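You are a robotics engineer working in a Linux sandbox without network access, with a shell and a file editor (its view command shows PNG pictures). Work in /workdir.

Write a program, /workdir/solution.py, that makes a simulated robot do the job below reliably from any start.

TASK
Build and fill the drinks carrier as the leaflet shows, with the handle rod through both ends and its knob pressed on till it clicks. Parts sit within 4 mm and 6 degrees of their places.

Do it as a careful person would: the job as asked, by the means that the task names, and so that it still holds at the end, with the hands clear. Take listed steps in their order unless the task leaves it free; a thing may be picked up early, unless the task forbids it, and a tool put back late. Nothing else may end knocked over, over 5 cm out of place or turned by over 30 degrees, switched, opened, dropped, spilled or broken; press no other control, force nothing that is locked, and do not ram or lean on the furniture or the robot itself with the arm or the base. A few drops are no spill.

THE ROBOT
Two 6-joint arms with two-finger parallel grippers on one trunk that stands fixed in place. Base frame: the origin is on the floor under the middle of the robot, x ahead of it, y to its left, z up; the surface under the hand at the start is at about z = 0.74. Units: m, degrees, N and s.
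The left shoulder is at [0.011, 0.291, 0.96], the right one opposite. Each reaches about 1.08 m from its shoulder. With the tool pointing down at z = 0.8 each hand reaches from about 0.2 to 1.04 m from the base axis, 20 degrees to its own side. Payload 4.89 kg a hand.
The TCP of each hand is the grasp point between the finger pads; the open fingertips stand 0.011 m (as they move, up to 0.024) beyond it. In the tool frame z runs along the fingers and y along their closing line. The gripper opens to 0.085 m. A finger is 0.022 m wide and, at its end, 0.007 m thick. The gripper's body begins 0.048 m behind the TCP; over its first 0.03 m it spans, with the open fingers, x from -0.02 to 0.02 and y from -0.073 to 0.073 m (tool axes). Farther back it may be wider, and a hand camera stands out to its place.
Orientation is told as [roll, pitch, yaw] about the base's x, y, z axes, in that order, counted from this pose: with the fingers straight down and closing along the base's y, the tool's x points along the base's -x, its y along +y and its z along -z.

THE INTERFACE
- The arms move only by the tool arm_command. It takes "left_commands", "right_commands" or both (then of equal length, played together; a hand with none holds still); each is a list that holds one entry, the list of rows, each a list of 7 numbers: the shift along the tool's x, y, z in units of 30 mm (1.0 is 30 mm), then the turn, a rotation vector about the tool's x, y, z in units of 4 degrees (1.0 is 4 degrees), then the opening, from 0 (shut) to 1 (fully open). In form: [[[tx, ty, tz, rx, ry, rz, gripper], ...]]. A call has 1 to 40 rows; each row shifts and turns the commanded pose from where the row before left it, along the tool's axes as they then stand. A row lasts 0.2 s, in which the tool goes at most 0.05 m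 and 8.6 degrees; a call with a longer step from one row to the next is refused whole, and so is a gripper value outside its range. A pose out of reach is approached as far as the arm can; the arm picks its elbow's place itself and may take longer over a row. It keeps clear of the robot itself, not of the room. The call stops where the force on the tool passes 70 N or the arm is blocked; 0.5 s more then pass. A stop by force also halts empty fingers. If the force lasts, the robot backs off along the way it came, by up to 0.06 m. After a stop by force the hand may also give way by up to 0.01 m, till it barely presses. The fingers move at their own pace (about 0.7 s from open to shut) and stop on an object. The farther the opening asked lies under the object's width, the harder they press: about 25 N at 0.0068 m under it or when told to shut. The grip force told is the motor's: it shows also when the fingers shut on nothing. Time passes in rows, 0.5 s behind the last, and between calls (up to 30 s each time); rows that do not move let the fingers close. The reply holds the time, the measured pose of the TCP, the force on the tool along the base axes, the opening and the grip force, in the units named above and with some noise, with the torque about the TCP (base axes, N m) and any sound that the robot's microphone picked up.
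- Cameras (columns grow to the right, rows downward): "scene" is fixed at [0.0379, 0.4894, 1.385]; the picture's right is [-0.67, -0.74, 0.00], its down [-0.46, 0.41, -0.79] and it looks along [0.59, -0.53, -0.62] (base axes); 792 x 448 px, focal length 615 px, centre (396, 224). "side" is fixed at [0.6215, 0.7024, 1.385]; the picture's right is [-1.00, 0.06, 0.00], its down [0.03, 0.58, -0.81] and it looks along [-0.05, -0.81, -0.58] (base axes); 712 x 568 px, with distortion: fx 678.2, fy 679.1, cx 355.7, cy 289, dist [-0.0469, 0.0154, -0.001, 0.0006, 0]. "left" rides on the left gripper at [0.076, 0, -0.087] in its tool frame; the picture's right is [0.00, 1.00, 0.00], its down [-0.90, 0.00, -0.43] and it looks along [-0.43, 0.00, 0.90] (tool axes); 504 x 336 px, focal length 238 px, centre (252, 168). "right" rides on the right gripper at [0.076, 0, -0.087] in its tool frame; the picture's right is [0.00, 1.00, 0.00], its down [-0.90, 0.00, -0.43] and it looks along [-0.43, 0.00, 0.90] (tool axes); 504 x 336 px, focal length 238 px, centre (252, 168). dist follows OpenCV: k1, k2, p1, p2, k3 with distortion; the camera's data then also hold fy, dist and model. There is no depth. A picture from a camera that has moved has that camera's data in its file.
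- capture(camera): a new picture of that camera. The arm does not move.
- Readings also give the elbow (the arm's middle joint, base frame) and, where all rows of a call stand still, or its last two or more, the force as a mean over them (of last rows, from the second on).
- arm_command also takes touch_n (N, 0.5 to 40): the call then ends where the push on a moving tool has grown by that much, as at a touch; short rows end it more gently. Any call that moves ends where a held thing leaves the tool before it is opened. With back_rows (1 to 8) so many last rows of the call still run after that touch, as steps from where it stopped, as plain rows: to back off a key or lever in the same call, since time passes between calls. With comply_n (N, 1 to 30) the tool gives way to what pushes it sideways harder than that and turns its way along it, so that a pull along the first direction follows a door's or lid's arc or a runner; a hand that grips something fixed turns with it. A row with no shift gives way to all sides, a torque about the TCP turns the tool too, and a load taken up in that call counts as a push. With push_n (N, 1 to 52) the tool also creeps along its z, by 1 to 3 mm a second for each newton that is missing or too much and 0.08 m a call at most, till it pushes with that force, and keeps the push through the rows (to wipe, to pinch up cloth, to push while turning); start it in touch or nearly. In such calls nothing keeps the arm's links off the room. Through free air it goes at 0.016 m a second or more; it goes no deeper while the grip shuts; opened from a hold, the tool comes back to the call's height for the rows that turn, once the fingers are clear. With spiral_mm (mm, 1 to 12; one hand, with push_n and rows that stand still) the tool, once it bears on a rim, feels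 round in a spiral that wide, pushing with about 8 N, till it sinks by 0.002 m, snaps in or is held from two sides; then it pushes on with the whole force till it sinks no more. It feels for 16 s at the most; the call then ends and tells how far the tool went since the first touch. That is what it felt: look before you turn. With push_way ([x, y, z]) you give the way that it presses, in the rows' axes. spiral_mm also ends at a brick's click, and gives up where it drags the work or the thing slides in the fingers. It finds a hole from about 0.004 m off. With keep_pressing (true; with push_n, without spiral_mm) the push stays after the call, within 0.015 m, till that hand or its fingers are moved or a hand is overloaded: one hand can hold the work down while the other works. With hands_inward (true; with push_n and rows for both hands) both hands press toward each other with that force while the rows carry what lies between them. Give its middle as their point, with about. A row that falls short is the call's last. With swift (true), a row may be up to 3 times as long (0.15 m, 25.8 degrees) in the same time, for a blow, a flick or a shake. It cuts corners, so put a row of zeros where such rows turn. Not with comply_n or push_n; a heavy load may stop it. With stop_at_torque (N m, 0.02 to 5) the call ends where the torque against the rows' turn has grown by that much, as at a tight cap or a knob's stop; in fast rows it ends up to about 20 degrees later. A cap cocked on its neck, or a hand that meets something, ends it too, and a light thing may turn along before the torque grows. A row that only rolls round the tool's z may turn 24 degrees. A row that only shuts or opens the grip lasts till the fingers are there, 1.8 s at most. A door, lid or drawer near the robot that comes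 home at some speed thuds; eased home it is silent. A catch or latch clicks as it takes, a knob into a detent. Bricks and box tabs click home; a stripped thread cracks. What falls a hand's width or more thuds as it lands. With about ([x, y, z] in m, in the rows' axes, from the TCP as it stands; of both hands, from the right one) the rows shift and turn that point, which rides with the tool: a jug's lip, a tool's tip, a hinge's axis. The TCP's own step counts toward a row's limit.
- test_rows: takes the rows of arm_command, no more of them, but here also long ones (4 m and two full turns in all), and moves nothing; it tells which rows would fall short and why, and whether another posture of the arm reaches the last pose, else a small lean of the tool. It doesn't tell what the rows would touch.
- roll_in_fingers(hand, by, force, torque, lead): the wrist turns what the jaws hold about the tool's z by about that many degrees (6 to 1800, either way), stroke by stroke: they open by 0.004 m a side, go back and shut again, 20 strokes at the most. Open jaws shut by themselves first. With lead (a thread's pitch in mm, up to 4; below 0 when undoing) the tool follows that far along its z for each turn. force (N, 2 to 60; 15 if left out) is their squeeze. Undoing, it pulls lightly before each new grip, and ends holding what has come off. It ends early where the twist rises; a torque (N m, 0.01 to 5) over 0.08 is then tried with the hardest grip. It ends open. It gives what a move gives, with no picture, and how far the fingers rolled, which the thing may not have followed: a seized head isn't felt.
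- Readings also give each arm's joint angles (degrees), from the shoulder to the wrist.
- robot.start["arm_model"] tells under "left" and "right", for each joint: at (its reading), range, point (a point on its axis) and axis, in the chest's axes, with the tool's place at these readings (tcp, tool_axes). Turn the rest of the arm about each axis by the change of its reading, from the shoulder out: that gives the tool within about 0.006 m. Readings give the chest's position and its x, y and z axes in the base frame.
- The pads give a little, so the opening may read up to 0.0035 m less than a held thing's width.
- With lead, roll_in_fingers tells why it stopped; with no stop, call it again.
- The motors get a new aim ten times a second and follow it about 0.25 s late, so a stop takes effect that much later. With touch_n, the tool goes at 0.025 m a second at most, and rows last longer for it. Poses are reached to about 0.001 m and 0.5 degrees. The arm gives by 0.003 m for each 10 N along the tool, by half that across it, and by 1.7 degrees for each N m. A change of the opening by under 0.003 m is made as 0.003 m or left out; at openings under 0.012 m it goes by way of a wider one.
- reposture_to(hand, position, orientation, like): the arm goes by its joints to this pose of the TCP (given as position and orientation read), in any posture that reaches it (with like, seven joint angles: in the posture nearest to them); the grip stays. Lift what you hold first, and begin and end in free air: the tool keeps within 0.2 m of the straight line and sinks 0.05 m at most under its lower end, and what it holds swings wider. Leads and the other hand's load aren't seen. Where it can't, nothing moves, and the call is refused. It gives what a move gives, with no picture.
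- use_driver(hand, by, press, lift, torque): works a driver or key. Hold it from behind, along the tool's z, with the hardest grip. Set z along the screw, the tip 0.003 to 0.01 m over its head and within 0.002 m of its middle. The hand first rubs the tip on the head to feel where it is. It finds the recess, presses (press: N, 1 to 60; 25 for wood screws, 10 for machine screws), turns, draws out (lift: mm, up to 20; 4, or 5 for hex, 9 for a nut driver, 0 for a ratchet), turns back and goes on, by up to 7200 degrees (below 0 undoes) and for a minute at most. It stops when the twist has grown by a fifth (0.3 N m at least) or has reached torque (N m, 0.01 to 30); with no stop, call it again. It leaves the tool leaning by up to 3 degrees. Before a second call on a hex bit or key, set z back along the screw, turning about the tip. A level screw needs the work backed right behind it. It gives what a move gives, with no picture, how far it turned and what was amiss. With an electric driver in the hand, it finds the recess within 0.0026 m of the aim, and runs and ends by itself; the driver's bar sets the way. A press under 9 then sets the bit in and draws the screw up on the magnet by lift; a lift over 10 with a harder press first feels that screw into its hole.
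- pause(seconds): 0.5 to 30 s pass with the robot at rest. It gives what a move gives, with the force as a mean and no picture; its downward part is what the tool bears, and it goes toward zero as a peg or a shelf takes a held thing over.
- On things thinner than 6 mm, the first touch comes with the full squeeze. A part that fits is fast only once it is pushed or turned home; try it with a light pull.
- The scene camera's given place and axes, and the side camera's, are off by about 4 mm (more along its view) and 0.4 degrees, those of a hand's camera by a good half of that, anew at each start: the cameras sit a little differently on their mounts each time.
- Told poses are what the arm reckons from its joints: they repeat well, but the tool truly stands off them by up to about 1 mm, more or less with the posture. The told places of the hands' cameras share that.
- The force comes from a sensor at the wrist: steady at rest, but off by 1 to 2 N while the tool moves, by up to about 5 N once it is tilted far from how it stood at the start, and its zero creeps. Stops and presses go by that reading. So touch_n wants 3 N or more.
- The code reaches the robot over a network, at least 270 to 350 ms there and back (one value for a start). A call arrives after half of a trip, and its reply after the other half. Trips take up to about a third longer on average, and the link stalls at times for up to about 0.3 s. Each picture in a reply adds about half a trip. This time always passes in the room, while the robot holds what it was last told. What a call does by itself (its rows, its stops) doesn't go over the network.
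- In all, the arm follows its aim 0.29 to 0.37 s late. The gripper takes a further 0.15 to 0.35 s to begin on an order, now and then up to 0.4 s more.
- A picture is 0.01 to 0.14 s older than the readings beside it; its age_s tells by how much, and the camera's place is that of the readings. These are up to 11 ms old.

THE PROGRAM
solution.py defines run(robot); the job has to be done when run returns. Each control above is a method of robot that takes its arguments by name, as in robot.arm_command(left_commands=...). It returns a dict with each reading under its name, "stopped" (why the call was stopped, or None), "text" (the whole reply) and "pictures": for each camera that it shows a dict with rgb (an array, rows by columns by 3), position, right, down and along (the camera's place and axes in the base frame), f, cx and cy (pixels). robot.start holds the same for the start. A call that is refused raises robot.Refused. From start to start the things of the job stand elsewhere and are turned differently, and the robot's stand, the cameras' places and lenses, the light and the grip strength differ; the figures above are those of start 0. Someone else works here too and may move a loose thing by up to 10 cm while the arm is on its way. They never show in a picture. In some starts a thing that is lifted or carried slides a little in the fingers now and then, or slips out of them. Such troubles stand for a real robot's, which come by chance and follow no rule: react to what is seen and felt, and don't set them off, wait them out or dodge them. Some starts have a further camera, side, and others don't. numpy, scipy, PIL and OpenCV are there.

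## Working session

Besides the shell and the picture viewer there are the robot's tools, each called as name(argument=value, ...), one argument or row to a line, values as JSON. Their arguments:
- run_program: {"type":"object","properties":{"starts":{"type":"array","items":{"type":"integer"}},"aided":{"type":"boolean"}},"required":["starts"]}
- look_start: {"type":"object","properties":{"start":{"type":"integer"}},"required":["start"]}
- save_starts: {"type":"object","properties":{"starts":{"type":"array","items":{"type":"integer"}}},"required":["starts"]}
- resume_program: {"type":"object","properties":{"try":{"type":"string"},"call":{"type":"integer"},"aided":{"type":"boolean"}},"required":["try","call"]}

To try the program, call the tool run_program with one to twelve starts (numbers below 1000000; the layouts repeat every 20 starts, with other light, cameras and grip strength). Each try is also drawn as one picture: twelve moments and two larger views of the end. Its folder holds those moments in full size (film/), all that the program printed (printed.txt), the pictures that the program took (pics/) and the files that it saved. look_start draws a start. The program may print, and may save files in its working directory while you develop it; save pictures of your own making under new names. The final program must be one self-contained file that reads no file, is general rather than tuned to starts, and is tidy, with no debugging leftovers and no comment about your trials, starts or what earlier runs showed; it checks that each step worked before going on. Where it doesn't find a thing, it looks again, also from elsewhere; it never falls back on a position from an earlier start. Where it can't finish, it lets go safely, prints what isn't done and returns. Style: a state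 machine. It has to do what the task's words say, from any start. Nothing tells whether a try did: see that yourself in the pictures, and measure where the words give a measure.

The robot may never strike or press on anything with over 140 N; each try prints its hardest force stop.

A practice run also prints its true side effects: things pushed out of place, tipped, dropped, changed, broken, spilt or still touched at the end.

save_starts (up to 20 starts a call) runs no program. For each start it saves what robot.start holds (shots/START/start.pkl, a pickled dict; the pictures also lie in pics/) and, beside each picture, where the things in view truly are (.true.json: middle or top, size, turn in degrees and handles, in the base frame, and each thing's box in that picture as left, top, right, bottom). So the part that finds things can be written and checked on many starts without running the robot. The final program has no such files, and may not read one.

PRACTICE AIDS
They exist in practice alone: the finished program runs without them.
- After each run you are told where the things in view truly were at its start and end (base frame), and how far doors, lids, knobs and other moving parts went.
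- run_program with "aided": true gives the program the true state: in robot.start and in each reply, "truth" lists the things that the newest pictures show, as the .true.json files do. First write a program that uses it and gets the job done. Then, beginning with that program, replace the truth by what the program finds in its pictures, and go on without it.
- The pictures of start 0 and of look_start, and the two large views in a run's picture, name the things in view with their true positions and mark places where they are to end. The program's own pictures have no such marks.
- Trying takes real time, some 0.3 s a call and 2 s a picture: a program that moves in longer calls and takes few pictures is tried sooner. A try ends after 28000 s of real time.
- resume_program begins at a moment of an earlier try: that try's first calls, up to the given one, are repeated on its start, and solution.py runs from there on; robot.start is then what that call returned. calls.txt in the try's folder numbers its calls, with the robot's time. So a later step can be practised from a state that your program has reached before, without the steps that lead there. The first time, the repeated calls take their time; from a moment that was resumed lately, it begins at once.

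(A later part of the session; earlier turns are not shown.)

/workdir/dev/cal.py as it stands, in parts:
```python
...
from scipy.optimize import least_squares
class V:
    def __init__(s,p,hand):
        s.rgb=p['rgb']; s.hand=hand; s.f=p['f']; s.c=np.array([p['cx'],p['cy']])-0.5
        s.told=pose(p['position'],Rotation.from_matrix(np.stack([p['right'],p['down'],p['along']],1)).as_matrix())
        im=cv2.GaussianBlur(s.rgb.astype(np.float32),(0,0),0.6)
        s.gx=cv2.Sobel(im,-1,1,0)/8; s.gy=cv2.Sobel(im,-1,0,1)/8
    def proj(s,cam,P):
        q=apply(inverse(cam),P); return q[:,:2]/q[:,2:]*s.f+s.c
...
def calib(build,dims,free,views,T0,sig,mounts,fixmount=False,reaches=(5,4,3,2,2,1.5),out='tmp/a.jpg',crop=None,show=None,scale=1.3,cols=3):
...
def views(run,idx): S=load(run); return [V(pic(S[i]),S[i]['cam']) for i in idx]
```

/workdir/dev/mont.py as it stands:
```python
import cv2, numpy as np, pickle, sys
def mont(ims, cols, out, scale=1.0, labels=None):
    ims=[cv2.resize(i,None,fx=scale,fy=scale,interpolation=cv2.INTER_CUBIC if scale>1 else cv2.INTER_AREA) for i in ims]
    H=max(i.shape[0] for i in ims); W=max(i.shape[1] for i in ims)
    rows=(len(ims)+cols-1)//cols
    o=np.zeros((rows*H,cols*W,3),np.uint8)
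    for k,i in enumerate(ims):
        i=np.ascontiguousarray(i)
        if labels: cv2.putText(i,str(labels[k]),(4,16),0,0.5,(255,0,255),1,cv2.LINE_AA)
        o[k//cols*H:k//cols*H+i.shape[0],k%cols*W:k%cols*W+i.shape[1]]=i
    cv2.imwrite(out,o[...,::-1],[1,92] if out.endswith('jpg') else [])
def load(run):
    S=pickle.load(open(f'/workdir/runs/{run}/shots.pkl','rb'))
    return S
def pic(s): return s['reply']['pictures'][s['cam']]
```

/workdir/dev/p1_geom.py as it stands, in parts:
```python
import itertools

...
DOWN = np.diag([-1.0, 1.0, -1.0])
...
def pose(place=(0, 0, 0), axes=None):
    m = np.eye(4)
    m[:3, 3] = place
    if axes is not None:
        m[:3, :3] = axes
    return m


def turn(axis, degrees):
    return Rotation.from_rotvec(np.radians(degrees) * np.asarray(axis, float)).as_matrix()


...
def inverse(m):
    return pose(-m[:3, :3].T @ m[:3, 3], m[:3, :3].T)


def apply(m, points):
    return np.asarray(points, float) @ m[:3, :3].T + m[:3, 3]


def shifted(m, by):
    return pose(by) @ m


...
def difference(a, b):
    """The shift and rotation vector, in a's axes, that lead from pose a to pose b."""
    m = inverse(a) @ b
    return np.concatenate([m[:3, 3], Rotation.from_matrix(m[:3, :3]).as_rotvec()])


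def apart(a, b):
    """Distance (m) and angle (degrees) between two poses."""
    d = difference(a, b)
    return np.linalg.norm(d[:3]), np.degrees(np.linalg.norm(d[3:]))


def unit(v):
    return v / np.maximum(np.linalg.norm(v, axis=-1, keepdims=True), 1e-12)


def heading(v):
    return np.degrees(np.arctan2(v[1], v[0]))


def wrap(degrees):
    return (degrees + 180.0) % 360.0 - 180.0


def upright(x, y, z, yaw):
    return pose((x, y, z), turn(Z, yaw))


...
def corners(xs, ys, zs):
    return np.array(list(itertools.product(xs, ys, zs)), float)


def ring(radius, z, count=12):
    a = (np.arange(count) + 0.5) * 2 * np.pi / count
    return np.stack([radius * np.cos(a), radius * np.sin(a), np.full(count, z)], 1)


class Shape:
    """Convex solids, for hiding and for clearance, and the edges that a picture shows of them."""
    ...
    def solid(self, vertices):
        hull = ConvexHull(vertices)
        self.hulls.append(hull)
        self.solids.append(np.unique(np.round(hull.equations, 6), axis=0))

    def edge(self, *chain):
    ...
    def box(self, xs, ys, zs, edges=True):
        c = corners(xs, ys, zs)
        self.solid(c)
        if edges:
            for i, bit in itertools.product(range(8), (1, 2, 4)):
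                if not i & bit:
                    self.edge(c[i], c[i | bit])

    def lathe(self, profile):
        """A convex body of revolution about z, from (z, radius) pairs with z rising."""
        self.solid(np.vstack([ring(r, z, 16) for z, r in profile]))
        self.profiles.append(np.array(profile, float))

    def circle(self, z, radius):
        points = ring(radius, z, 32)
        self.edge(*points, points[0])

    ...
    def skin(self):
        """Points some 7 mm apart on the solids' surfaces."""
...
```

View /workdir/tmp/a.jpg

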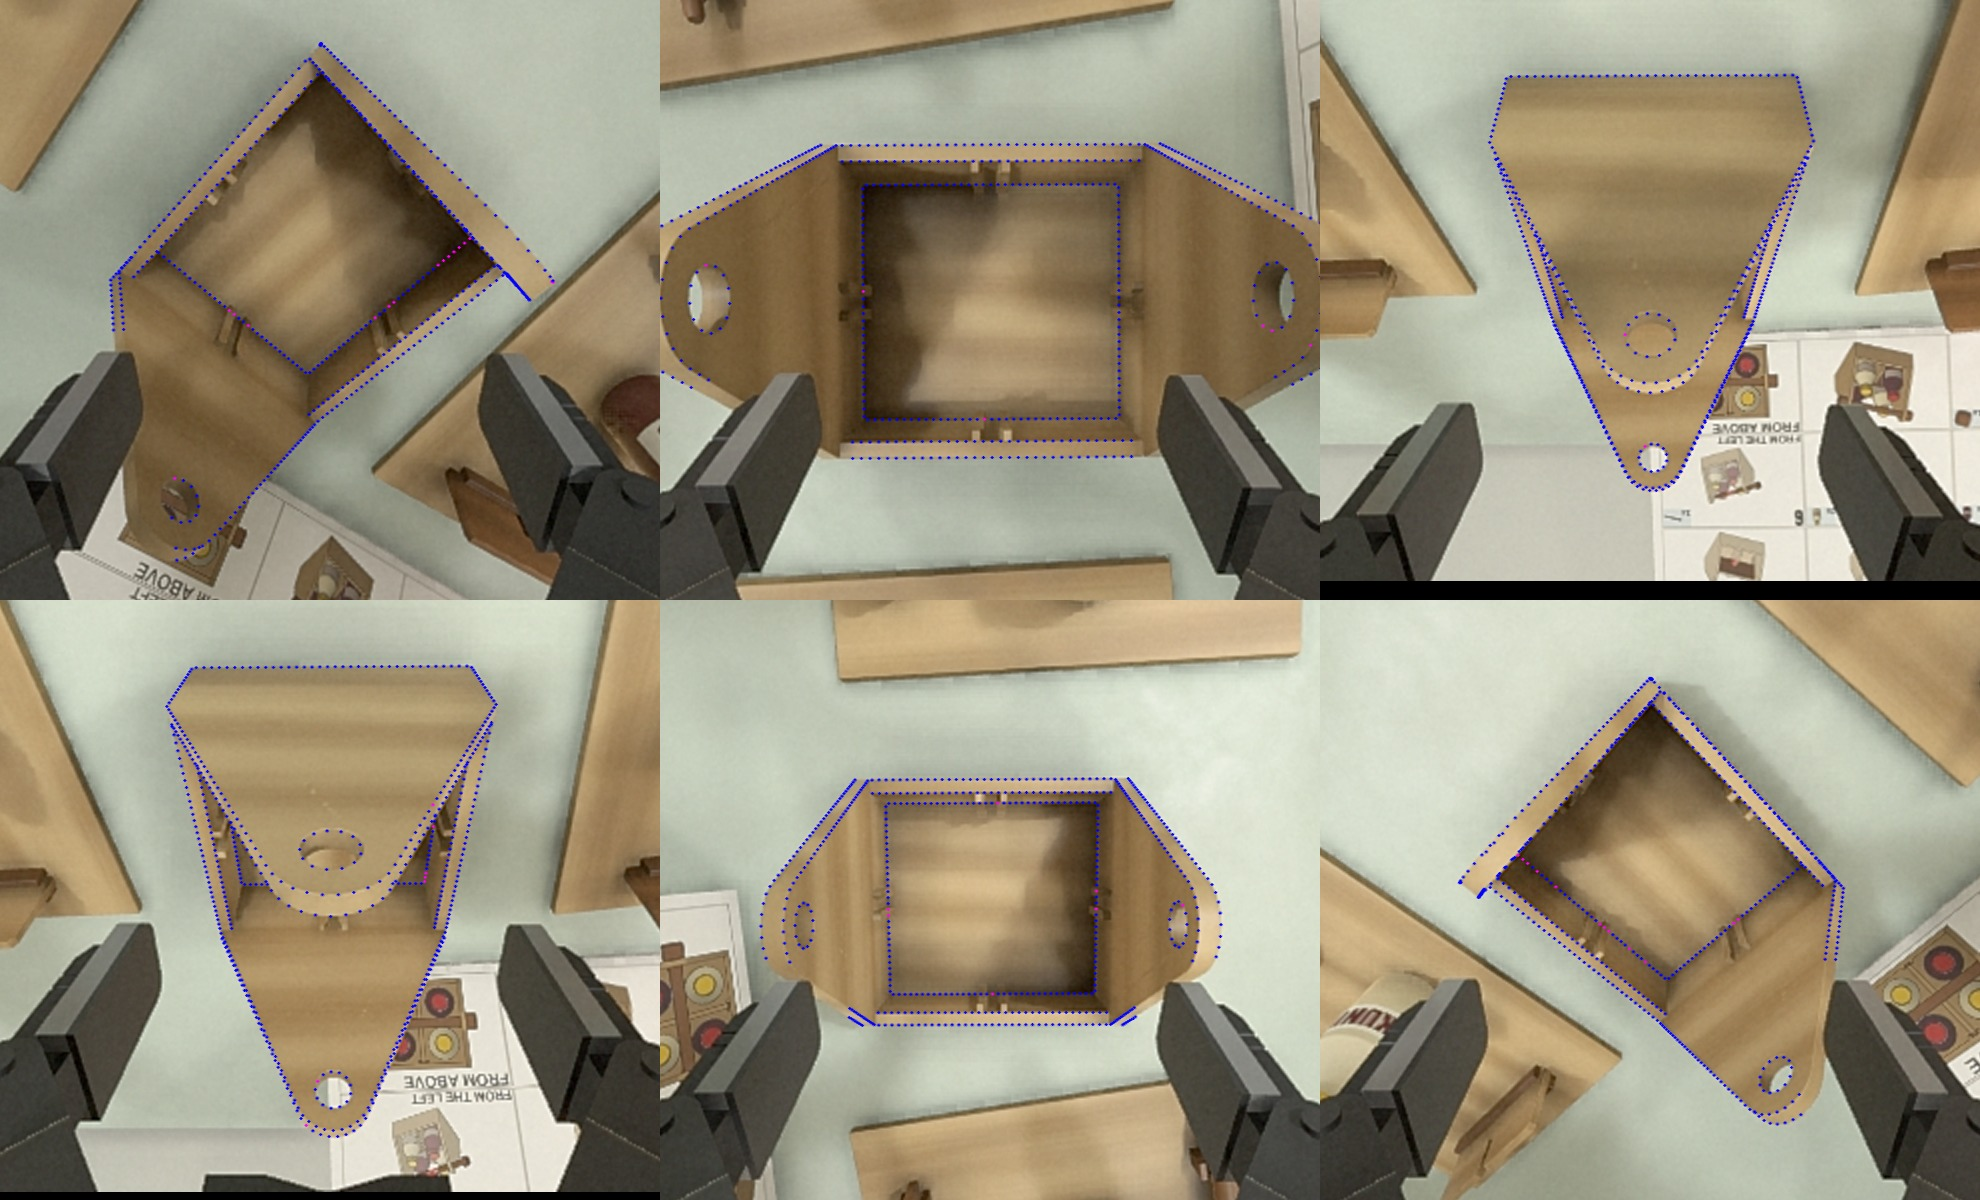

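```bash
cd /workdir; sed -i 's/im=cv2.GaussianBlur(s.rgb.astype(np.float32),(0,0),0.6)/im=cv2.GaussianBlur((255*(s.rgb\/255.)**GAM).astype(np.float32),(0,0),0.6)/; s/^class V:/import os; GAM=float(os.environ.get("GAM",1))\nclass V:/' dev/cal.py; for g in 1.5 2.2; do GAM=$g python3 dev/cal_carrier.py; done
cat > dev/cal_parts.py <<'EOF'
from cal import *
M=pickle.load(open('/workdir/tmp/M8.pkl','rb')); M['right']=np.eye(4)
def board(d):
    s=Shape(.005); s.box((-d['a'],d['a']),(-d['b'],d['b']),(0,d['t']))
    return s
def lboard(d):
    s=board(d)
    for k in(-1,1): s.box((d['sx']+k*d['si'],d['sx']+k*d['so']),(-d['sl'],d['sl']),(d['t'],d['sh']))
    s.box((d['sx']-.003,d['sx']+.003),(-d['dl'],d['dl']),(.009,.069),False)
    return s
D=dict(a=.15,b=.11,t=.006,sx=.11,si=.0035,so=.0095,sl=.055,sh=.02,dl=.07)
vl=views('002_start8',[17,18,15,13])+views('003_start8',[16,17,18,19,20])
vr=views('002_start8',[19,20,21])+views('003_start8',range(21,29))
TL,_,d=calib(board,D,['a','b','t'],vl,upright(.48,.259,.74,9),[.003,.003,1e-7,1e-7,1e-7,.01],M,True,reaches=(4,3,2,2))
TR,M2,d=calib(board,D,['t'],vr,upright(.501,-.254,.74,3),[.001,.001,1e-7,1e-7,1e-7,.01],M,False,reaches=(8,6,4,3,2,2))
M['right']=M2['right']
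calib(lboard,D,['sx','si','so','sl','sh'],vl,TL,[1e-7]*6,M,True,reaches=(4,3,2,2,2,1.5),show=[1,7,8],scale=2,crop=(330,300),out='tmp/a.jpg')
D['dl']=.064
calib(lboard,D,['sx','si','so','sl','sh'],vr,TR,[1e-7]*6,M,True,reaches=(4,3,2,2,2,1.5),show=[3,4,5],scale=2,crop=(330,300),out='tmp/b.jpg')
pickle.dump((M,TL,TR),open('/workdir/tmp/M8b.pkl','wb'))
EOF
GAM=2.2 python3 dev/cal_parts.py; python3 -c "
import sys; sys.path.insert(0,'dev')
from mont import *
S=load('003_start8')
def g(i,gam=0.7): return (255*(pic(S[i])['rgb']/255.)**gam).astype(np.uint8)
mont([np.hstack([g(16)[120:200,195:300],g(17)[120:200,215:330],g(24)[120:200,222:282]]),np.hstack([g(26)[120:200,215:295],g(27)[120:200,215:295],g(23)[140:220,170:290]]),g(21)[130:210,120:400],g(19)[125:205,115:395]],1,'tmp/c.jpg',5)
"
```

```text
median px 0.188 pose [0.544  0.0083 0.74  ] [0.   0.   0.46]
left [0.59 2.7  2.87] [ 0.304 -0.011 -0.175]
{'L': (78.67, 0.12), 'l': (71.0, 0.11), 'W': (72.71, 0.11), 'w': (65.15, 0.11), 'H': (49.78, 0.29), 'He': (50.37, 0.32), 'F': (6.65, 0.32), 'top': (168.92, 0.39), 'rt': (18.78, 0.13), 'rh': (8.65, 0.09), 'zh': (150.59, 0.39)}
median px 0.177 pose [0.544  0.0083 0.74  ] [0.   0.   0.43]
left [0.65 2.7  2.87] [ 0.303 -0.025 -0.157]
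{'L': (78.69, 0.12), 'l': (71.06, 0.11), 'W': (72.72, 0.12), 'w': (65.19, 0.11), 'H': (49.85, 0.29), 'He': (50.39, 0.32), 'F': (6.65, 0.37), 'top': (168.97, 0.4), 'rt': (18.76, 0.13), 'rh': (8.65, 0.11), 'zh': (150.52, 0.4)}
median px 0.219 pose [0.4793 0.2585 0.74  ] [0.  0.  9.4]
left [0.65 2.7  2.87] [ 0.303 -0.025 -0.157]
{'a': (149.84, 0.07), 'b': (109.72, 0.06), 't': (8.6, 0.1)}
median px 0.242 pose [ 0.5009 -0.2534  0.74  ] [0.   0.   3.22]
right [-0.41 -0.26 -3.4 ] [0.108 0.101 0.118]
{'t': (8.4, 0.16)}
median px 0.864 pose [0.4793 0.2585 0.74  ] [0.  0.  9.4]
left [0.65 2.7  2.87] [ 0.303 -0.025 -0.157]
{'sx': (109.62, 0.12), 'si': (3.12, 0.2), 'so': (9.07, 0.11), 'sl': (55.81, 0.83), 'sh': (18.51, 0.35)}
median px 0.765 pose [ 0.5009 -0.2534  0.74  ] [0.   0.   3.22]
right [-0.41 -0.26 -3.4 ] [0.108 0.101 0.118]
{'sx': (110.54, 0.24), 'si': (3.36, 0.28), 'so': (10.02, 0.25), 'sl': (60.57, 0.27), 'sh': (21.67, 0.24)}
```

View /workdir/tmp/c.jpg

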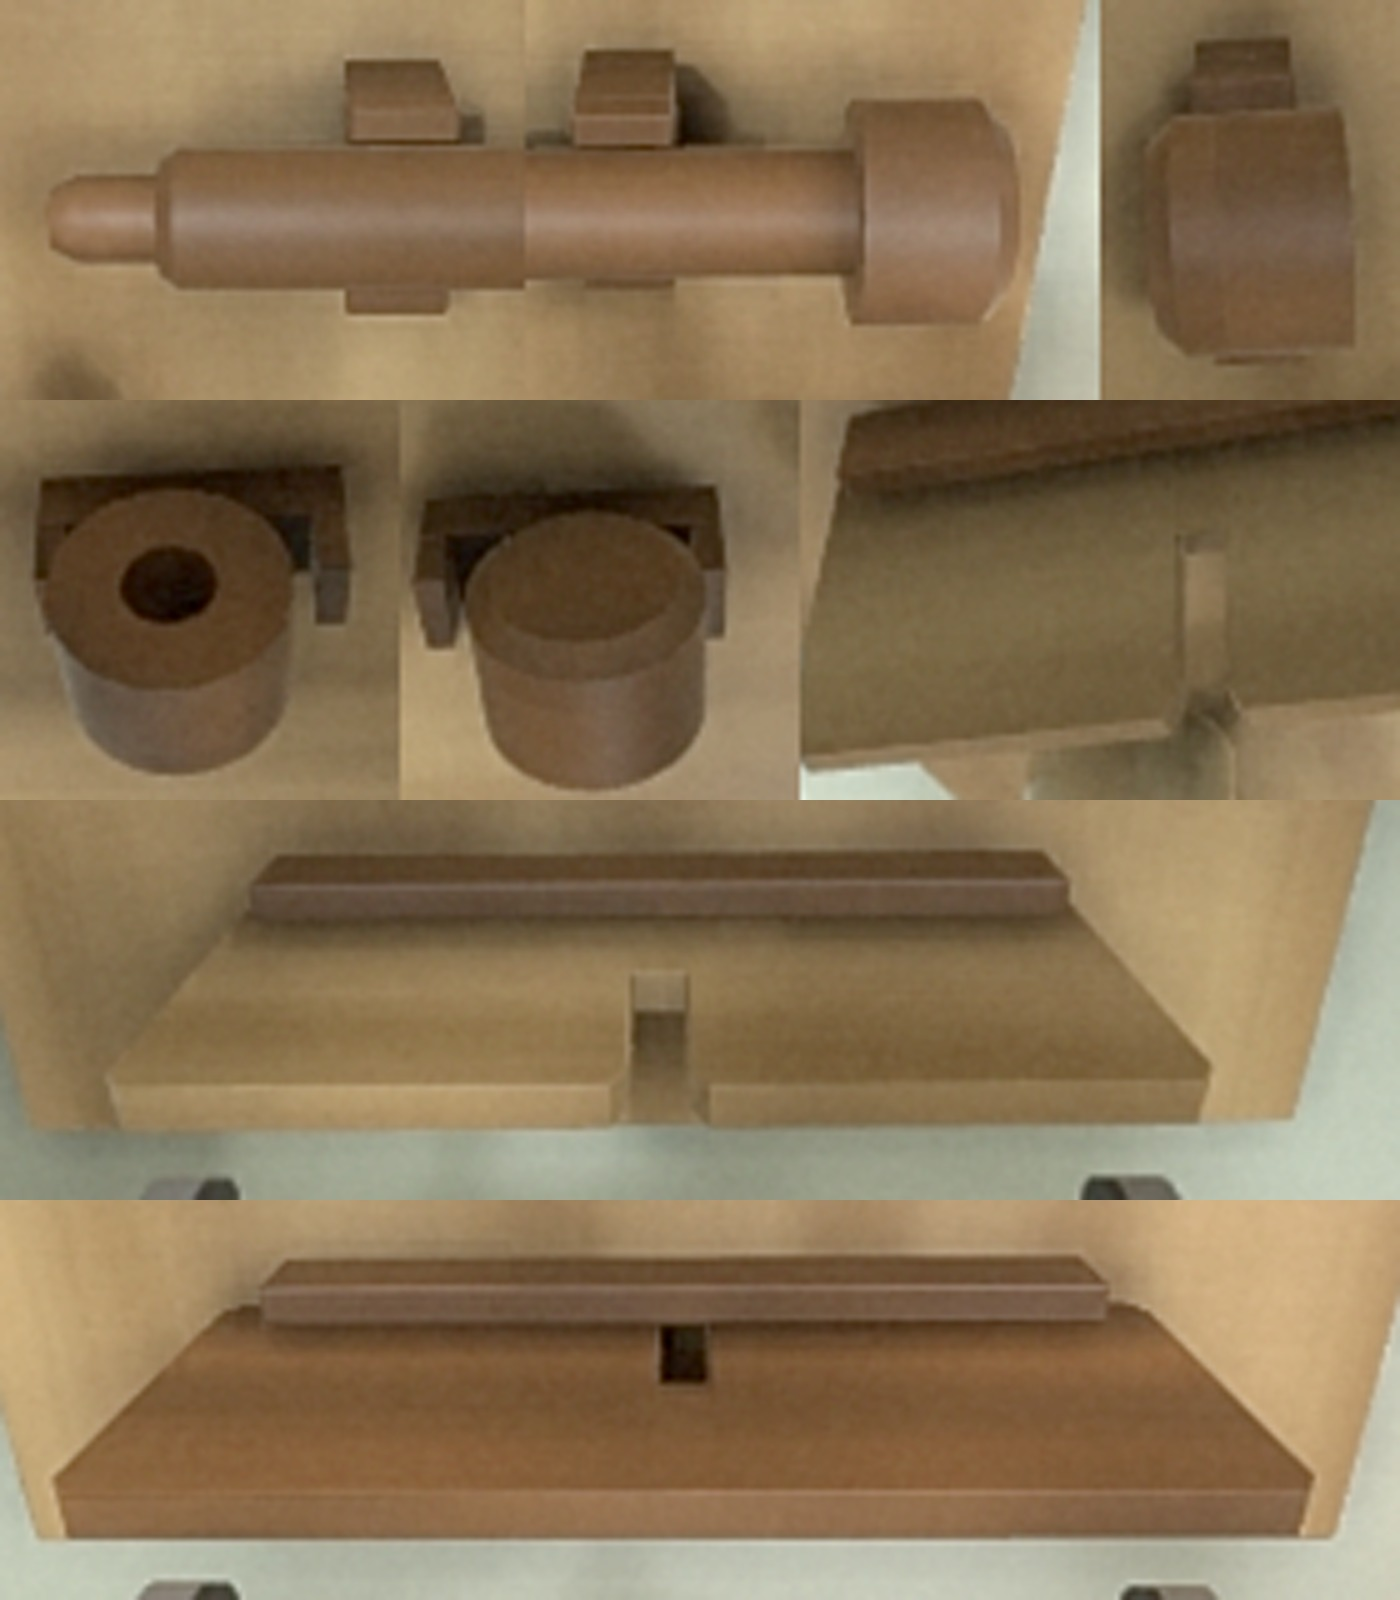

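```bash
cd /workdir; cat > dev/cal_parts2.py <<'EOF'
from cal import *
M,TL,TR=pickle.load(open('/workdir/tmp/M8b.pkl','rb'))
E=1e-7
def lboard(d):
    s=Shape(.003); s.box((-.15,.15),(-.11,.11),(0,.008),False)
    for k in(-1,1): s.box((d['sx']+k*d['si'],d['sx']+k*d['so']),(-d['sl'],d['sl']),(.008,d['sh']))
    s.box((d['sx']-.003,d['sx']+.003),(-d['dl'],d['dl']),(.0085,.0685),False)
    return s
vl=views('002_start8',[17,18,15,13])+views('003_start8',[16,17,18,19,20])
vr=views('002_start8',[19,20,21])+views('003_start8',range(21,29))
D=dict(sx=.11,si=.004,so=.010,sl=.06,sh=.02,dl=.064)
print('stand'); calib(lboard,D,['sx','si','so','sl','sh'],[vr[i] for i in(0,3,4,5)],TR,[E]*6,M,True,reaches=(3,2,2,2,1.5))
def div(d):
    s=Shape(.003); s.box((-d['t'],d['t']),(-d['dl'],d['dl']),(-.0599,0)); 
    for k in(-1,1): s.box((k*.004,k*.01),(-.06,.06),(-.06,-.048),False)
    return s
print('long'); T,_,d=calib(div,dict(t=.003,dl=.07),['t','dl'],[vl[i] for i in(1,7,8)],TL@pose((.11,0,.0685)),[.002,.002,.002,E,.02,.01],M,True,reaches=(3,2,2,2,1.5)); print((inverse(TL)@T)[:3,3])
print('short'); T,_,d=calib(div,dict(t=.003,dl=.064),['t','dl'],[vr[i] for i in(0,3,4,5)],TR@pose((.11,0,.0685)),[.002,.002,.002,E,.02,.01],M,True,reaches=(3,2,2,2,1.5)); print((inverse(TR)@T)[:3,3])
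def rod(d):
    s=Shape(.002)
    s.lathe([(-d['hl'],d['hr']-.003),(-d['hl']+d['hc'],d['hr']),(0,d['hr'])])
    s.lathe([(0,d['r']),(d['sl']-d['sc'],d['r']),(d['sl'],d['sr'])])
    s.lathe([(d['sl'],d['pr']),(d['pl']-d['pc'],d['pr']),(d['pl'],d['pt'])])
    return s
D=dict(hl=.018,hc=.003,hr=.014,r=.008,sl=.16,sc=.002,sr=.006,pr=.005,pl=.172,pc=.003,pt=.003)
print('rod'); T,_,d=calib(rod,D,list(D),[vl[i] for i in(0,4,5,6,2)],TL@pose((-.1,.077,.031),turn(X,90)),[.002,.002,.003,.01,.01,E],M,True,reaches=(4,3,2,2,2,1.5),show=[1,2],scale=3,crop=(400,120),cols=1,out='tmp/a1.png'); print((inverse(TL)@T).round(4))
def knob(d):
    s=Shape(.002); s.lathe([(-d['hl'],d['ht']),(-d['hl']+d['hc'],d['hr']),(0,d['hr'])]); s.circle(0,d['b']); return s
D=dict(hl=.022,hc=.003,hr=.014,ht=.011,b=.0055)
print('knob'); T,_,d=calib(knob,D,list(D),[vr[i] for i in(1,2,6,7,8,9)],TR@pose((-.103,.041,.031),turn(X,-90)),[.003,.003,.002,.01,.01,E],M,True,reaches=(6,4,3,2,2,2,1.5),show=[2,4,5],scale=5,crop=(80,80),out='tmp/a2.png'); print((inverse(TR)@T).round(4))
def kc(d):
    s=Shape(.002); s.box((-d['o'],d['o']),(-d['w'],d['w']),(.008,d['b']))
    for k in(-1,1): s.box((k*d['i'],k*d['o']),(-d['w'],d['w']),(.008,d['h']))
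    s.solid(apply(inverse(TR@pose((-.1,.03,0)))@T,np.vstack([ring(.014,0),ring(.014,-.022)]))); return s
D=dict(o=.019,i=.015,w=.006,b=.017,h=.025)
print('kc'); T2,_,d=calib(kc,D,list(D),[vr[i] for i in(1,2,6,7,8,9)],TR@pose((-.1,.03,0)),[.003,.003,E,E,E,E],M,True,reaches=(4,3,2,2,2,1.5),show=[2,4,5],scale=5,crop=(80,80),out='tmp/a3.png'); print((inverse(TR)@T2)[:3,3].round(4))
def rc(d):
    s=Shape(.002)
    for y in (d['y1'],d['y2']):
        for k in(-1,1): s.box((k*d['i'],k*d['o']),(y-d['w'],y+d['w']),(.008,d['h']))
    s.box((-.007,.007),(-.09,.09),(.008,.038),False); return s
D=dict(o=.013,i=.009,w=.006,h=.028,y1=-.055,y2=.05)
print('rc'); T2,_,d=calib(rc,D,list(D),[vl[i] for i in(0,4,5,6)],TL@pose((-.1,0,0)),[.003,E,E,E,E,E],M,True,reaches=(8,6,4,3,2,2,2,1.5),show=[1,2],scale=3,crop=(400,120),cols=1,out='tmp/a4.png'); print((inverse(TL)@T2)[:3,3].round(4))
def bot(d):
    s=Shape(.002); s.lathe([(0,d['r']),(d['s'],d['r']),(d['n'],d['nr'])]); s.lathe([(d['c'],d['cr']),(d['t'],d['cr'])]); return s
D=dict(r=.026,s=.08,n=.104,nr=.013,c=.107,t=.122,cr=.015)
print('bottle'); T2,_,d=calib(bot,D,list(D),[vl[i] for i in(0,6,8,5)]+views('003_start8',[2]),pose((.466,.25,.7485)),[.002,.002,E,E,E,E],M,True,reaches=(6,4,3,2,2,2,1.5),show=[0,1,4],scale=3,crop=(130,160),out='tmp/a5.png')
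ims=[cv2.imread(f'tmp/a{i}.png')[...,::-1] for i in range(1,6)]; W=max(i.shape[1] for i in ims)
mont([np.vstack([np.pad(i,((0,0),(0,W-i.shape[1]),(0,0))) for i in (ims[0][:360],ims[1],ims[2],ims[3][:360],ims[4])])],1,'tmp/a.jpg',0.9)
EOF
GAM=2.2 python3 dev/cal_parts2.py | grep -v "^left\|^right"
```

```text
stand
median px 0.148 pose [ 0.5009 -0.2534  0.74  ] [0.   0.   3.22]
{'sx': (110.16, 0.2), 'si': (3.0, 0.22), 'so': (10.41, 0.2), 'sl': (59.88, 0.28), 'sh': (21.4, 0.47)}
long
median px 0.12 pose [0.5875 0.2767 0.8091] [ 0.   -0.41  9.32]
{'t': (3.02, 0.06), 'dl': (69.47, 0.15)}
[0.10966473 0.00033229 0.06910081]
short
median px 0.15 pose [ 0.6108 -0.2473  0.8088] [ 0.   -0.11  3.19]
{'t': (3.06, 0.06), 'dl': (64.08, 0.11)}
[ 1.10116790e-01 -1.04478697e-05  6.87904510e-02]
rod
median px 0.128 pose [0.3664 0.319  0.7713] [90.07 -0.    9.45]
{'hl': (17.93, 0.19), 'hc': (3.17, 0.48), 'hr': (13.78, 0.11), 'r': (7.99, 0.05), 'sl': (160.18, 0.26), 'sc': (2.59, 0.37), 'sr': (6.37, 0.35), 'pr': (4.97, 0.14), 'pl': (172.0, 0.58), 'pc': (2.9, 1.08), 'pt': (3.35, 0.84)}
[[ 1.      0.      0.001  -0.1015]
 [ 0.001  -0.0011 -1.      0.0781]
 [ 0.      1.     -0.0011  0.0313]
 [ 0.      0.      0.      1.    ]]
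knob
median px 0.172 pose [ 0.3965 -0.218   0.7706] [-89.87  -0.     3.31]
{'hl': (22.17, 0.25), 'hc': (2.89, 0.44), 'hr': (13.78, 0.14), 'ht': (10.7, 0.43), 'b': (5.42, 0.42)}
[[ 1.     -0.     -0.0015 -0.1022]
 [ 0.0015  0.0023  1.      0.0412]
 [ 0.     -1.      0.0023  0.0306]
 [ 0.      0.      0.      1.    ]]
kc
median px 0.265 pose [ 0.3994 -0.2291  0.74  ] [0.   0.   3.22]
{'o': (19.1, 0.11), 'i': (14.89, 0.28), 'w': (6.05, 0.12), 'b': (16.37, 1.19), 'h': (24.8, 0.37)}
[-0.1   0.03  0.  ]
rc
median px 0.246 pose [0.3809 0.2422 0.74  ] [0.  0.  9.4]
{'o': (12.86, 0.12), 'i': (9.45, 0.24), 'w': (6.03, 0.1), 'h': (27.2, 0.31), 'y1': (-55.16, 0.14), 'y2': (50.37, 0.14)}
[-0.0997  0.      0.    ]
bottle
median px 0.439 pose [0.4658 0.2504 0.7485] [0. 0. 0.]
{'r': (24.59, 0.09), 's': (77.49, 0.42), 'n': (102.97, 0.96), 'nr': (11.46, 0.73), 'c': (106.77, 0.16), 't': (120.69, 0.14), 'cr': (14.86, 0.1)}
```

View /workdir/tmp/a.jpg

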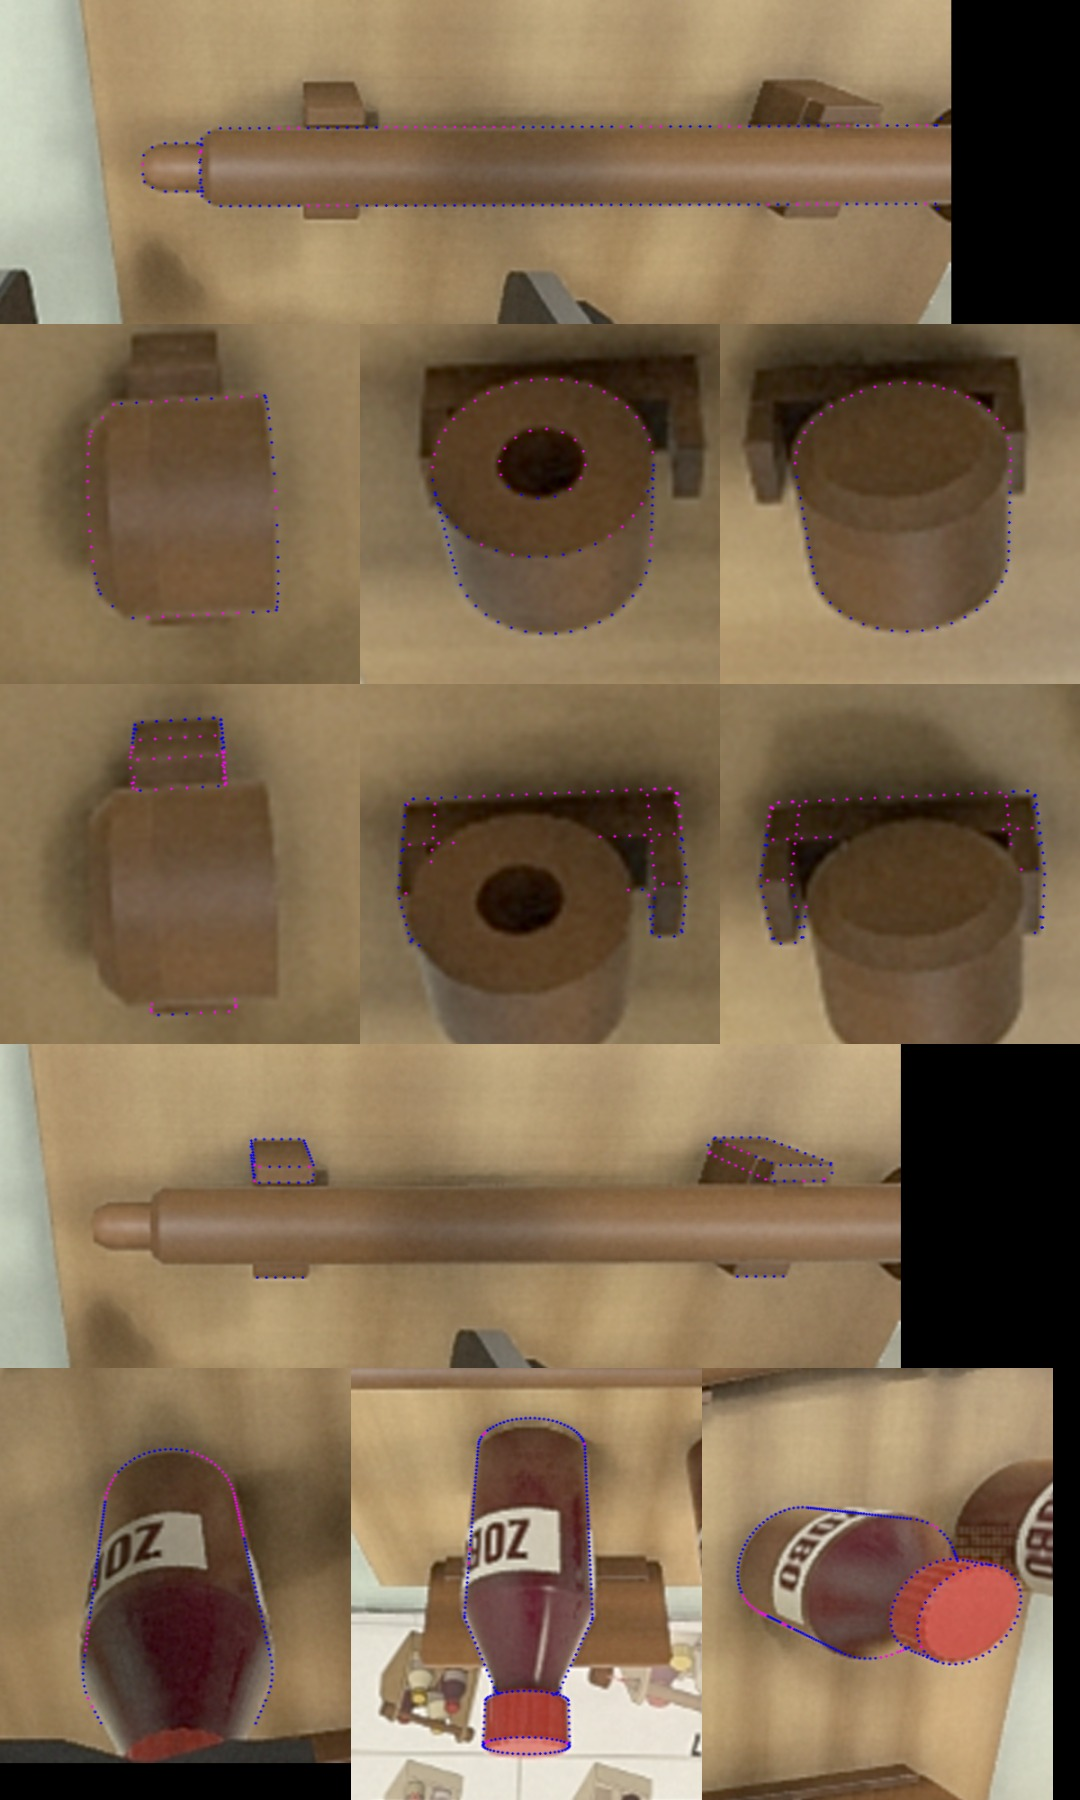

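```bash
cd /workdir; cat > dev/p2_models.py <<'EOF'


# ---------------------------------------------------------------- the things of the job

TABLE = 0.74
BOARD_TOP = 0.0085
HALF_LENGTH, HALF_WIDTH, WALL, RIM, FLOOR = 0.079, 0.073, 0.008, 0.05, 0.0065
HOLE_HEIGHT, HOLE_RADIUS, CREST_RADIUS = 0.1503, 0.0087, 0.0188
CELL = np.array([0.037, 0.034, 0.0])
DIVIDER_HEIGHT, DIVIDER_THICKNESS = 0.06, 0.006
BOTTLE_HEIGHT, CAP_RADIUS = 0.1215, 0.015
SHAFT, PEG, HEAD, KNOB, KNOB_RADIUS = 0.16, 0.012, 0.018, 0.022, 0.014


def carrier_shape():
    """x runs along the rod; the origin is in the middle of the underside."""
    s = Shape(0.004)
    outer_x, outer_y = HALF_LENGTH - 0.0003, HALF_WIDTH - 0.0003
    inner_x, inner_y = HALF_LENGTH - WALL, HALF_WIDTH - WALL
    rise = HOLE_HEIGHT - RIM
    first = np.arccos(CREST_RADIUS / np.hypot(outer_y, rise)) - np.arctan2(rise, outer_y)
    arc = np.linspace(first, np.pi - first, 13)
    crest = list(zip(CREST_RADIUS * np.cos(arc), HOLE_HEIGHT + CREST_RADIUS * np.sin(arc)))
    gable = [(outer_y, 0), (outer_y, RIM)] + crest + [(-outer_y, RIM), (-outer_y, 0)]
    s.box((-inner_x, inner_x), (-inner_y, inner_y), (0, FLOOR), edges=False)
    for k in (-1, 1):
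        s.solid([(k * x, y, z) for x in (inner_x, outer_x) for y, z in gable])
        s.box((-inner_x, inner_x), (k * inner_y, k * outer_y), (0, RIM), edges=False)
        s.edge(*[(k * outer_x, y, z) for y, z in gable + gable[:1]])
        s.edge(*[(k * inner_x, y, z) for y, z in gable[1:-1]])
        s.edge((k * inner_x, -inner_y, FLOOR), (k * inner_x, inner_y, FLOOR))
        for y, z in ((outer_y, 0), (outer_y, RIM), (inner_y, RIM), (inner_y, FLOOR)):
            s.edge((-inner_x, k * y, z), (inner_x, k * y, z))
        for x in (inner_x, outer_x):
            hole = [(k * x, y, HOLE_HEIGHT + z) for y, z, _ in ring(HOLE_RADIUS, 0, 32)]
            s.edge(*hole, hole[0])
    return s


def board_shape(cradles, inner, height):
    """A board with the divider's stand at +x and cradles, at the given y, at -x."""
    s = Shape(0.005)
    s.box((-0.1498, 0.1498), (-0.1098, 0.1098), (0, BOARD_TOP))
    for k in (-1, 1):
        s.box((0.11 + k * 0.0035, 0.11 + k * 0.0102), (-0.06, 0.06), (BOARD_TOP, 0.021))
        for y in cradles:
            s.box((k * inner - 0.1, k * (inner + 0.004) - 0.1), (y - 0.006, y + 0.006), (BOARD_TOP, height))
    return s


def divider_shape(half, slot_side):
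    """x runs along the plate, z up; the slot opens upward (+1) or downward (-1)."""
    s = Shape(0.003)
    h, t, slot = DIVIDER_HEIGHT / 2, DIVIDER_THICKNESS / 2, 0.0036
    s.box((-half, half), (-t, t), (0, -slot_side * h), edges=False)
    for k in (-1, 1):
        s.box((k * slot, k * half), (-t, t), (-h, h), edges=False)
        s.edge((k * half, -t, h), (k * half, t, h))
        for y in (-t, t):
            s.edge((k * half, y, h), (k * half, y, 0.004 - h))
            s.edge((k * slot, y, 0), (k * slot, y, slot_side * (h - 0.004)))
            s.edge((k * 0.006, y, h), (k * half, y, h))
            s.edge((k * 0.006, y, -h), (k * (half - 0.004), y, -h))
    return s


def bottle_shape():
    s = Shape(0.003)
    s.lathe([(0, 0.0252), (0.0775, 0.0252), (0.103, 0.012)])
    s.lathe([(0.107, CAP_RADIUS), (BOTTLE_HEIGHT, CAP_RADIUS)])
    return s


def rod_shape():
    """z runs from the head's inner face to the peg."""
    s = Shape(0.003)
    s.lathe([(-HEAD, 0.0108), (0.003 - HEAD, 0.0138), (0, 0.0138)])
    s.lathe([(0, 0.008), (SHAFT - 0.0025, 0.008), (SHAFT, 0.0063)])
    s.lathe([(SHAFT, 0.005), (SHAFT + PEG - 0.003, 0.005), (SHAFT + PEG, 0.0032)])
    return s


def knob_shape():
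    """z points out of the bore; the origin is in its mouth."""
    s = Shape(0.002)
    s.lathe([(-KNOB, 0.0108), (0.003 - KNOB, 0.0138), (0, 0.0138)])
    s.circle(0, 0.0054)
    return s


def leaflet_shape():
    """The sheet leans back, toward +x, from its lower edge on the y axis."""
    s = Shape(0.012)
    sheet = [(0, -0.21, 0), (0, 0.21, 0), (0.135, 0.21, 0.265), (0.135, -0.21, 0.265)]
    s.solid(sheet + [(0.193, -0.21, 0), (0.193, 0.21, 0)])
    s.edge(*sheet, sheet[0])
    return s


# ---------------------------------------------------------------- the hand

FULL_GAP = 0.085
CAMERA = pose((0.0756, 0, -0.0868), np.stack([Y, unit(np.array([-0.9028, 0, -0.43])),
                                              unit(np.array([-0.43, 0, 0.9028]))], 1))


def fingertip(gap):
    """How far the fingertips stand beyond the TCP."""
    return np.interp(gap, (0, 0.028, 0.051, 0.07, FULL_GAP), (0.0238, 0.0236, 0.0208, 0.0162, 0.011))


@functools.cache
def hand_shape(gap_mm, with_camera=True):
    s = Shape()
    half, tip = gap_mm / 2000, fingertip(gap_mm / 1000)
    knuckle_y = np.interp(half, (0.002, 0.014, 0.0425), (0.0635, 0.067, 0.072))
    knuckle_z = np.interp(half, (0.002, 0.014, 0.0425), (-0.064, -0.069, -0.088))
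    for k in (-1, 1):
        s.solid(np.vstack([corners((-0.011, 0.011), (k * half, k * (half + 0.007)), (tip - 0.038, tip)),
                           corners((-0.008, 0.008), (k * (half + 0.013),), (tip - 0.038, tip - 0.006))]))
        outer = [(half, tip - 0.038), (half + 0.031, tip - 0.043), (knuckle_y, knuckle_z + 0.004),
                 (knuckle_y - 0.003, knuckle_z - 0.005), (0.04, -0.088), (0.008, -0.08)]
        s.solid([(x, k * y, z) for x in (-0.014, 0.014) for y, z in outer])
        inner = [(half + 0.001, tip - 0.039), (half + 0.013, tip - 0.039), (0.02, -0.084), (0.007, -0.078)]
        s.solid([(x, k * y, z) for x in (-0.0195, 0.0195) for y, z in inner])
    s.solid([(x, k * y, z) for x in (-0.016, 0.016) for k in (-1, 1)
             for y, z in ((0.022, -0.048), (0.042, -0.08), (0.038, -0.104))])
    s.solid(np.vstack([ring(0.039, -0.102), ring(0.039, -0.2)]))
    s.box((-0.056, -0.03), (-0.018, 0.018), (-0.121, -0.082), edges=False)
    if with_camera:
        s.solid(apply(CAMERA, corners((-0.016, 0.016), (-0.015, 0.015), (-0.024, 0.001))))
        s.solid(apply(CAMERA, corners((-0.006, 0.006), (0, 0.06), (-0.024, -0.012))))
    return s
EOF
sed -i 's/^import itertools/import functools\nimport itertools/' dev/p1_geom.py
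cat > dev/p4_arm.py <<'EOF'


# ---------------------------------------------------------------- the arms

ROW_SHIFT, ROW_TURN = 0.03, np.radians(4.0)


class Arm:
    """One arm with its hand: what it reads, what it was last told, and its kinematics."""

    def __init__(self, name, start):
        self.name = name
        self.side = 1 if name == "left" else -1
        model = start["arm_model"][name]
        p, axis = np.array(model["point"]) + start["chest position"], np.array(model["axis"])
        lateral = axis[1]
        self.base = p[0]
        self.offsets = [float((p[i] - p[0]) @ lateral) for i in (1, 3, 5)]
        self.upper, self.fore = (np.linalg.norm(np.cross(p[b] - p[a], lateral)) for a, b in ((1, 3), (3, 4)))
        wrist_to_tool = np.array(model["tcp"]) + start["chest position"] - p[5]
        self.wrist, self.tool = abs(wrist_to_tool @ axis[5]), abs(wrist_to_tool @ axis[6])
        self.mount = np.eye(4)
        self.bias = np.eye(4)
        self.held = None
        self.read(start)
        self.aim = self.pose
        self.opening = min(self.gap, FULL_GAP)

    def read(self, reply):
        get = lambda key: reply[f"{self.name}_{key}"]
        self.reading = pose(get("position"), Rotation.from_euler("xyz", get("orientation"), True).as_matrix() @ DOWN)
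        self.gap, self.force = get("finger_gap"), np.array(get("ft_force"))

    @property
    def pose(self):
        return self.bias @ self.reading

    def posture(self, tool):
        """The arm's bearing, the wrist's twist, the links as (end, end, radius), and whether it reaches."""
        z = tool[:3, 2]
        centre = tool[:3, 3] - self.tool * z
        out = centre - self.base
        bearing = np.arctan2(out[1], out[0]) - np.arcsin(np.clip(self.offsets[2] / np.hypot(*out[:2]), -1, 1))
        ahead, lateral = np.array([np.cos(bearing), np.sin(bearing), 0]), np.array([-np.sin(bearing), np.cos(bearing), 0])
        forward = unit(np.cross(z, lateral))
        twisted = np.degrees(np.arctan2(tool[:3, 0] @ np.cross(z, forward), -tool[:3, 0] @ forward))
        wrist = centre - self.wrist * forward
        run, rise = (wrist - self.base) @ ahead, wrist[2] - self.base[2]
        span = np.hypot(run, rise)
        lift = np.arctan2(rise, run) + np.arccos(np.clip(
            (span ** 2 + self.upper ** 2 - self.fore ** 2) / (2 * span * self.upper), -1, 1))
        elbow = self.base + self.upper * (np.cos(lift) * ahead + np.sin(lift) * Z)
        upper, fore = self.offsets[0] * lateral, self.offsets[1] * lateral
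        outward = self.side * lateral
        hinge = wrist + (self.offsets[1] - self.offsets[2]) * lateral
        links = [(tool[:3, 3] - 0.2 * z, centre - 0.025 * z, 0.042), (centre, wrist - 0.025 * forward, 0.042),
                 (wrist, hinge + 0.025 * outward, 0.042), (hinge, elbow + fore, 0.045),
                 (elbow + fore, elbow + upper, 0.062), (elbow + upper, self.base + upper, 0.058)]
        reaches = (0.19 < span < self.upper + self.fore - 0.015 and run > 0.1
                   and abs(twisted) < 171 and abs(z @ lateral) < 0.9)
        return np.degrees(bearing), twisted, links, reaches

    def lean_and_yaw(self, tool):
        """The tool's orientation as a lean from straight down and a yaw that keeps the wrist within its range."""
        axis = np.cross(-Z, tool[:3, 2])
        lean = unit(axis) * np.arctan2(np.linalg.norm(axis), -tool[2, 2])
        yaw = heading(-Rotation.from_rotvec(-lean).apply(tool[:3, 0]))
        bearing, twisted = self.posture(tool)[:2]
        return np.append(lean, np.radians(bearing + twisted + wrap(yaw - bearing - twisted)))

    def line(self, start, goal, step, turn_step=7.5):
        """Poses on the straight way from start to goal."""
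        a, b = self.lean_and_yaw(start), self.lean_and_yaw(goal)
        angle = np.degrees(np.linalg.norm(b[:3] - a[:3]) + abs(b[3] - a[3]))
        count = int(max(apart(start, goal)[0] / step, angle / turn_step)) + 1
        way = []
        for t in np.arange(1, count + 1) / count:
            c = a + t * (b - a)
            way.append(pose(start[:3, 3] + t * (goal - start)[:3, 3],
                            Rotation.from_rotvec(c[:3]).as_matrix() @ turn(Z, np.degrees(c[3])) @ DOWN))
        return way

    def rows(self, way):
        steps = [difference(a, b) for a, b in zip([self.aim] + way, way)]
        return [[*map(float, d[:3] / ROW_SHIFT), *map(float, d[3:] / ROW_TURN), float(self.opening / FULL_GAP)]
                for d in steps]


def link_points(links):
    """Spheres (centre and radius) that fill the links."""
    return np.vstack([np.column_stack([np.linspace(a, b, int(np.linalg.norm(b - a) / 0.025) + 2),
                                       np.full(int(np.linalg.norm(b - a) / 0.025) + 2, r)]) for a, b, r in links])


def tool_pose(place, yaw=0.0, pitch=0.0):
    """The tool pointing down, pitched about its closing line (positive: the camera rises) and then yawed."""
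    return pose(place, turn(Z, yaw) @ turn(Y, pitch) @ DOWN)


def looking_at(point, distance, yaw, pitch, row=0.0):
    """The tool pose that shows a point at that distance, `row` focal lengths above the picture's middle."""
    tool = tool_pose((0, 0, 0), yaw, pitch)
    return shifted(tool, point - apply(tool @ CAMERA, distance * unit(np.array([0, -row, 1.0]))))
EOF
cat dev/p1_geom.py dev/p2_models.py dev/p4_arm.py > dev/tmpmod.py; cd dev; python3 -c "
from tmpmod import *
import pickle
for s in (0,5):
  d=pickle.load(open(f'../shots/{s}/start.pkl','rb'))
  for h in('left','right'):
    a=Arm(h,d); b,t,l,ok=a.posture(a.pose); print(a.offsets,a.upper,a.fore,a.wrist,a.tool,b,t,ok,d[h+'_joint angles'],l[3][1].round(3),d[h+'_elbow'])
print(a.posture(tool_pose((.397,-.223,.813),-90,-30))[:2], a.posture(tool_pose((.6487,-.254,.8435),170,-30))[:2],a.posture(tool_pose((.3526,-.2293,.8413),0,-25.4))[3])
print(len(hand_shape(20).skin()))
"
cd ..; cat dev/p1_geom.py dev/p2_models.py dev/p4_arm.py > solution.py; cat >> solution.py <<'EOF'
import pickle
def run(robot):
    arms = {h: Arm(h, robot.start) for h in ('left', 'right')}; shots = []
    def go(**goals):
        ways = {h: arms[h].line(arms[h].aim, g, 0.045) for h, g in goals.items()}
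        n = max(map(len, ways.values())) + 1
        for h in ways: ways[h] += [ways[h][-1]] * (n - len(ways[h]))
        for i in range(0, n, 40):
            r = robot.arm_command(**{h + '_commands': [arms[h].rows(w[i:i + 40])] for h, w in ways.items()})
            for h in ways: arms[h].aim = ways[h][i:i + 40][-1]
            for a in arms.values(): a.read(r)
            if r['stopped']: print(r['stopped'])
        for h in ways:
            if apart(arms[h].aim, arms[h].pose)[0] > 0.003: print('short', h, apart(arms[h].aim, arms[h].pose))
    def snap(h, tag):
        r = robot.capture(camera=h); shots.append(dict(tag=tag, cam=h, reply=r, tools={k: a.reading for k, a in arms.items()}))
        return r
    go(left=tool_pose((0.52, 0.22, 1.2), 0, 25), right=tool_pose((0.52, -0.22, 1.2), 0, 25))
    snap('left', 'survey'); snap('right', 'survey')
    go(left=tool_pose((0.45, 0.2, 1.2), 0, -5), right=tool_pose((0.45, -0.2, 1.2), 0, -5))
    snap('left', 'survey'); snap('right', 'survey')
    C = np.array([t for t in robot.start['truth'] if t['name'] == 'drinks carrier'][0]['centre'])
    for h, o in (('left', 'right'), ('right', 'left')):
        s = arms[h].side
        go(**{o: tool_pose((0.4, -s * 0.5, 1.1))})
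        for yaw, pitch, dist in ((-110 * s, 20, 0.26), (-20 * s, -8, 0.27), (70 * s, 20, 0.26), (0, 25, 0.34)):
            go(**{h: looking_at(C, dist, yaw, pitch, 0.15)}); snap(h, 'cal')
    pickle.dump(shots, open('shots.pkl', 'wb'))
EOF
```

```text
[-0.13802239999999996, -0.00701793999999997, -0.13396726] 0.4249685432407161 0.392014746884764 0.09999675999999999 0.24202058999999998 -21.055636077296583 20.855607044739656 True [21.1, 12.1, 0.0, 80.7, 92.7, 90.0, 20.9] [0.141 0.381 1.375] [0.141, 0.3811, 1.3759]
[0.13804727999999997, 0.006988559999999961, 0.13396413] 0.42497458833580565 0.39197986859122586 0.10001345000000006 0.24205880999999999 -13.168258420152531 13.168258420152531 True [-13.2, 8.3, 0.0, 98.5, 106.8, 90.0, -13.2] [ 0.121 -0.427  1.38 ] [0.1208, -0.427, 1.381]
[-0.13798790999999996, -0.007023360000000001, -0.13398917999999999] 0.42497731526266763 0.3920259029897333 0.09996290999999995 0.242056 -7.198541615950709 7.1985416159507105 True [7.2, 8.2, 0.0, 98.7, 107.0, 90.0, 7.2] [0.12  0.405 1.381] [0.12, 0.4051, 1.3809]
[0.13803251999999996, 0.006960980000000003, 0.13397128] 0.4250025812079409 0.39196769650736224 0.10005341999999995 0.24198179999999975 5.497683169695865 -5.49767484754876 True [5.5, -4.1, 0.0, 97.7, 93.5, 90.0, 5.5] [ 0.029 -0.416  1.384] [0.0289, -0.4161, 1.384]
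(np.float64(26.531138838855952), np.float64(-119.96328610144792)) (np.float64(0.8905196236938911), np.float64(170.54019006217524)) False
2545
```

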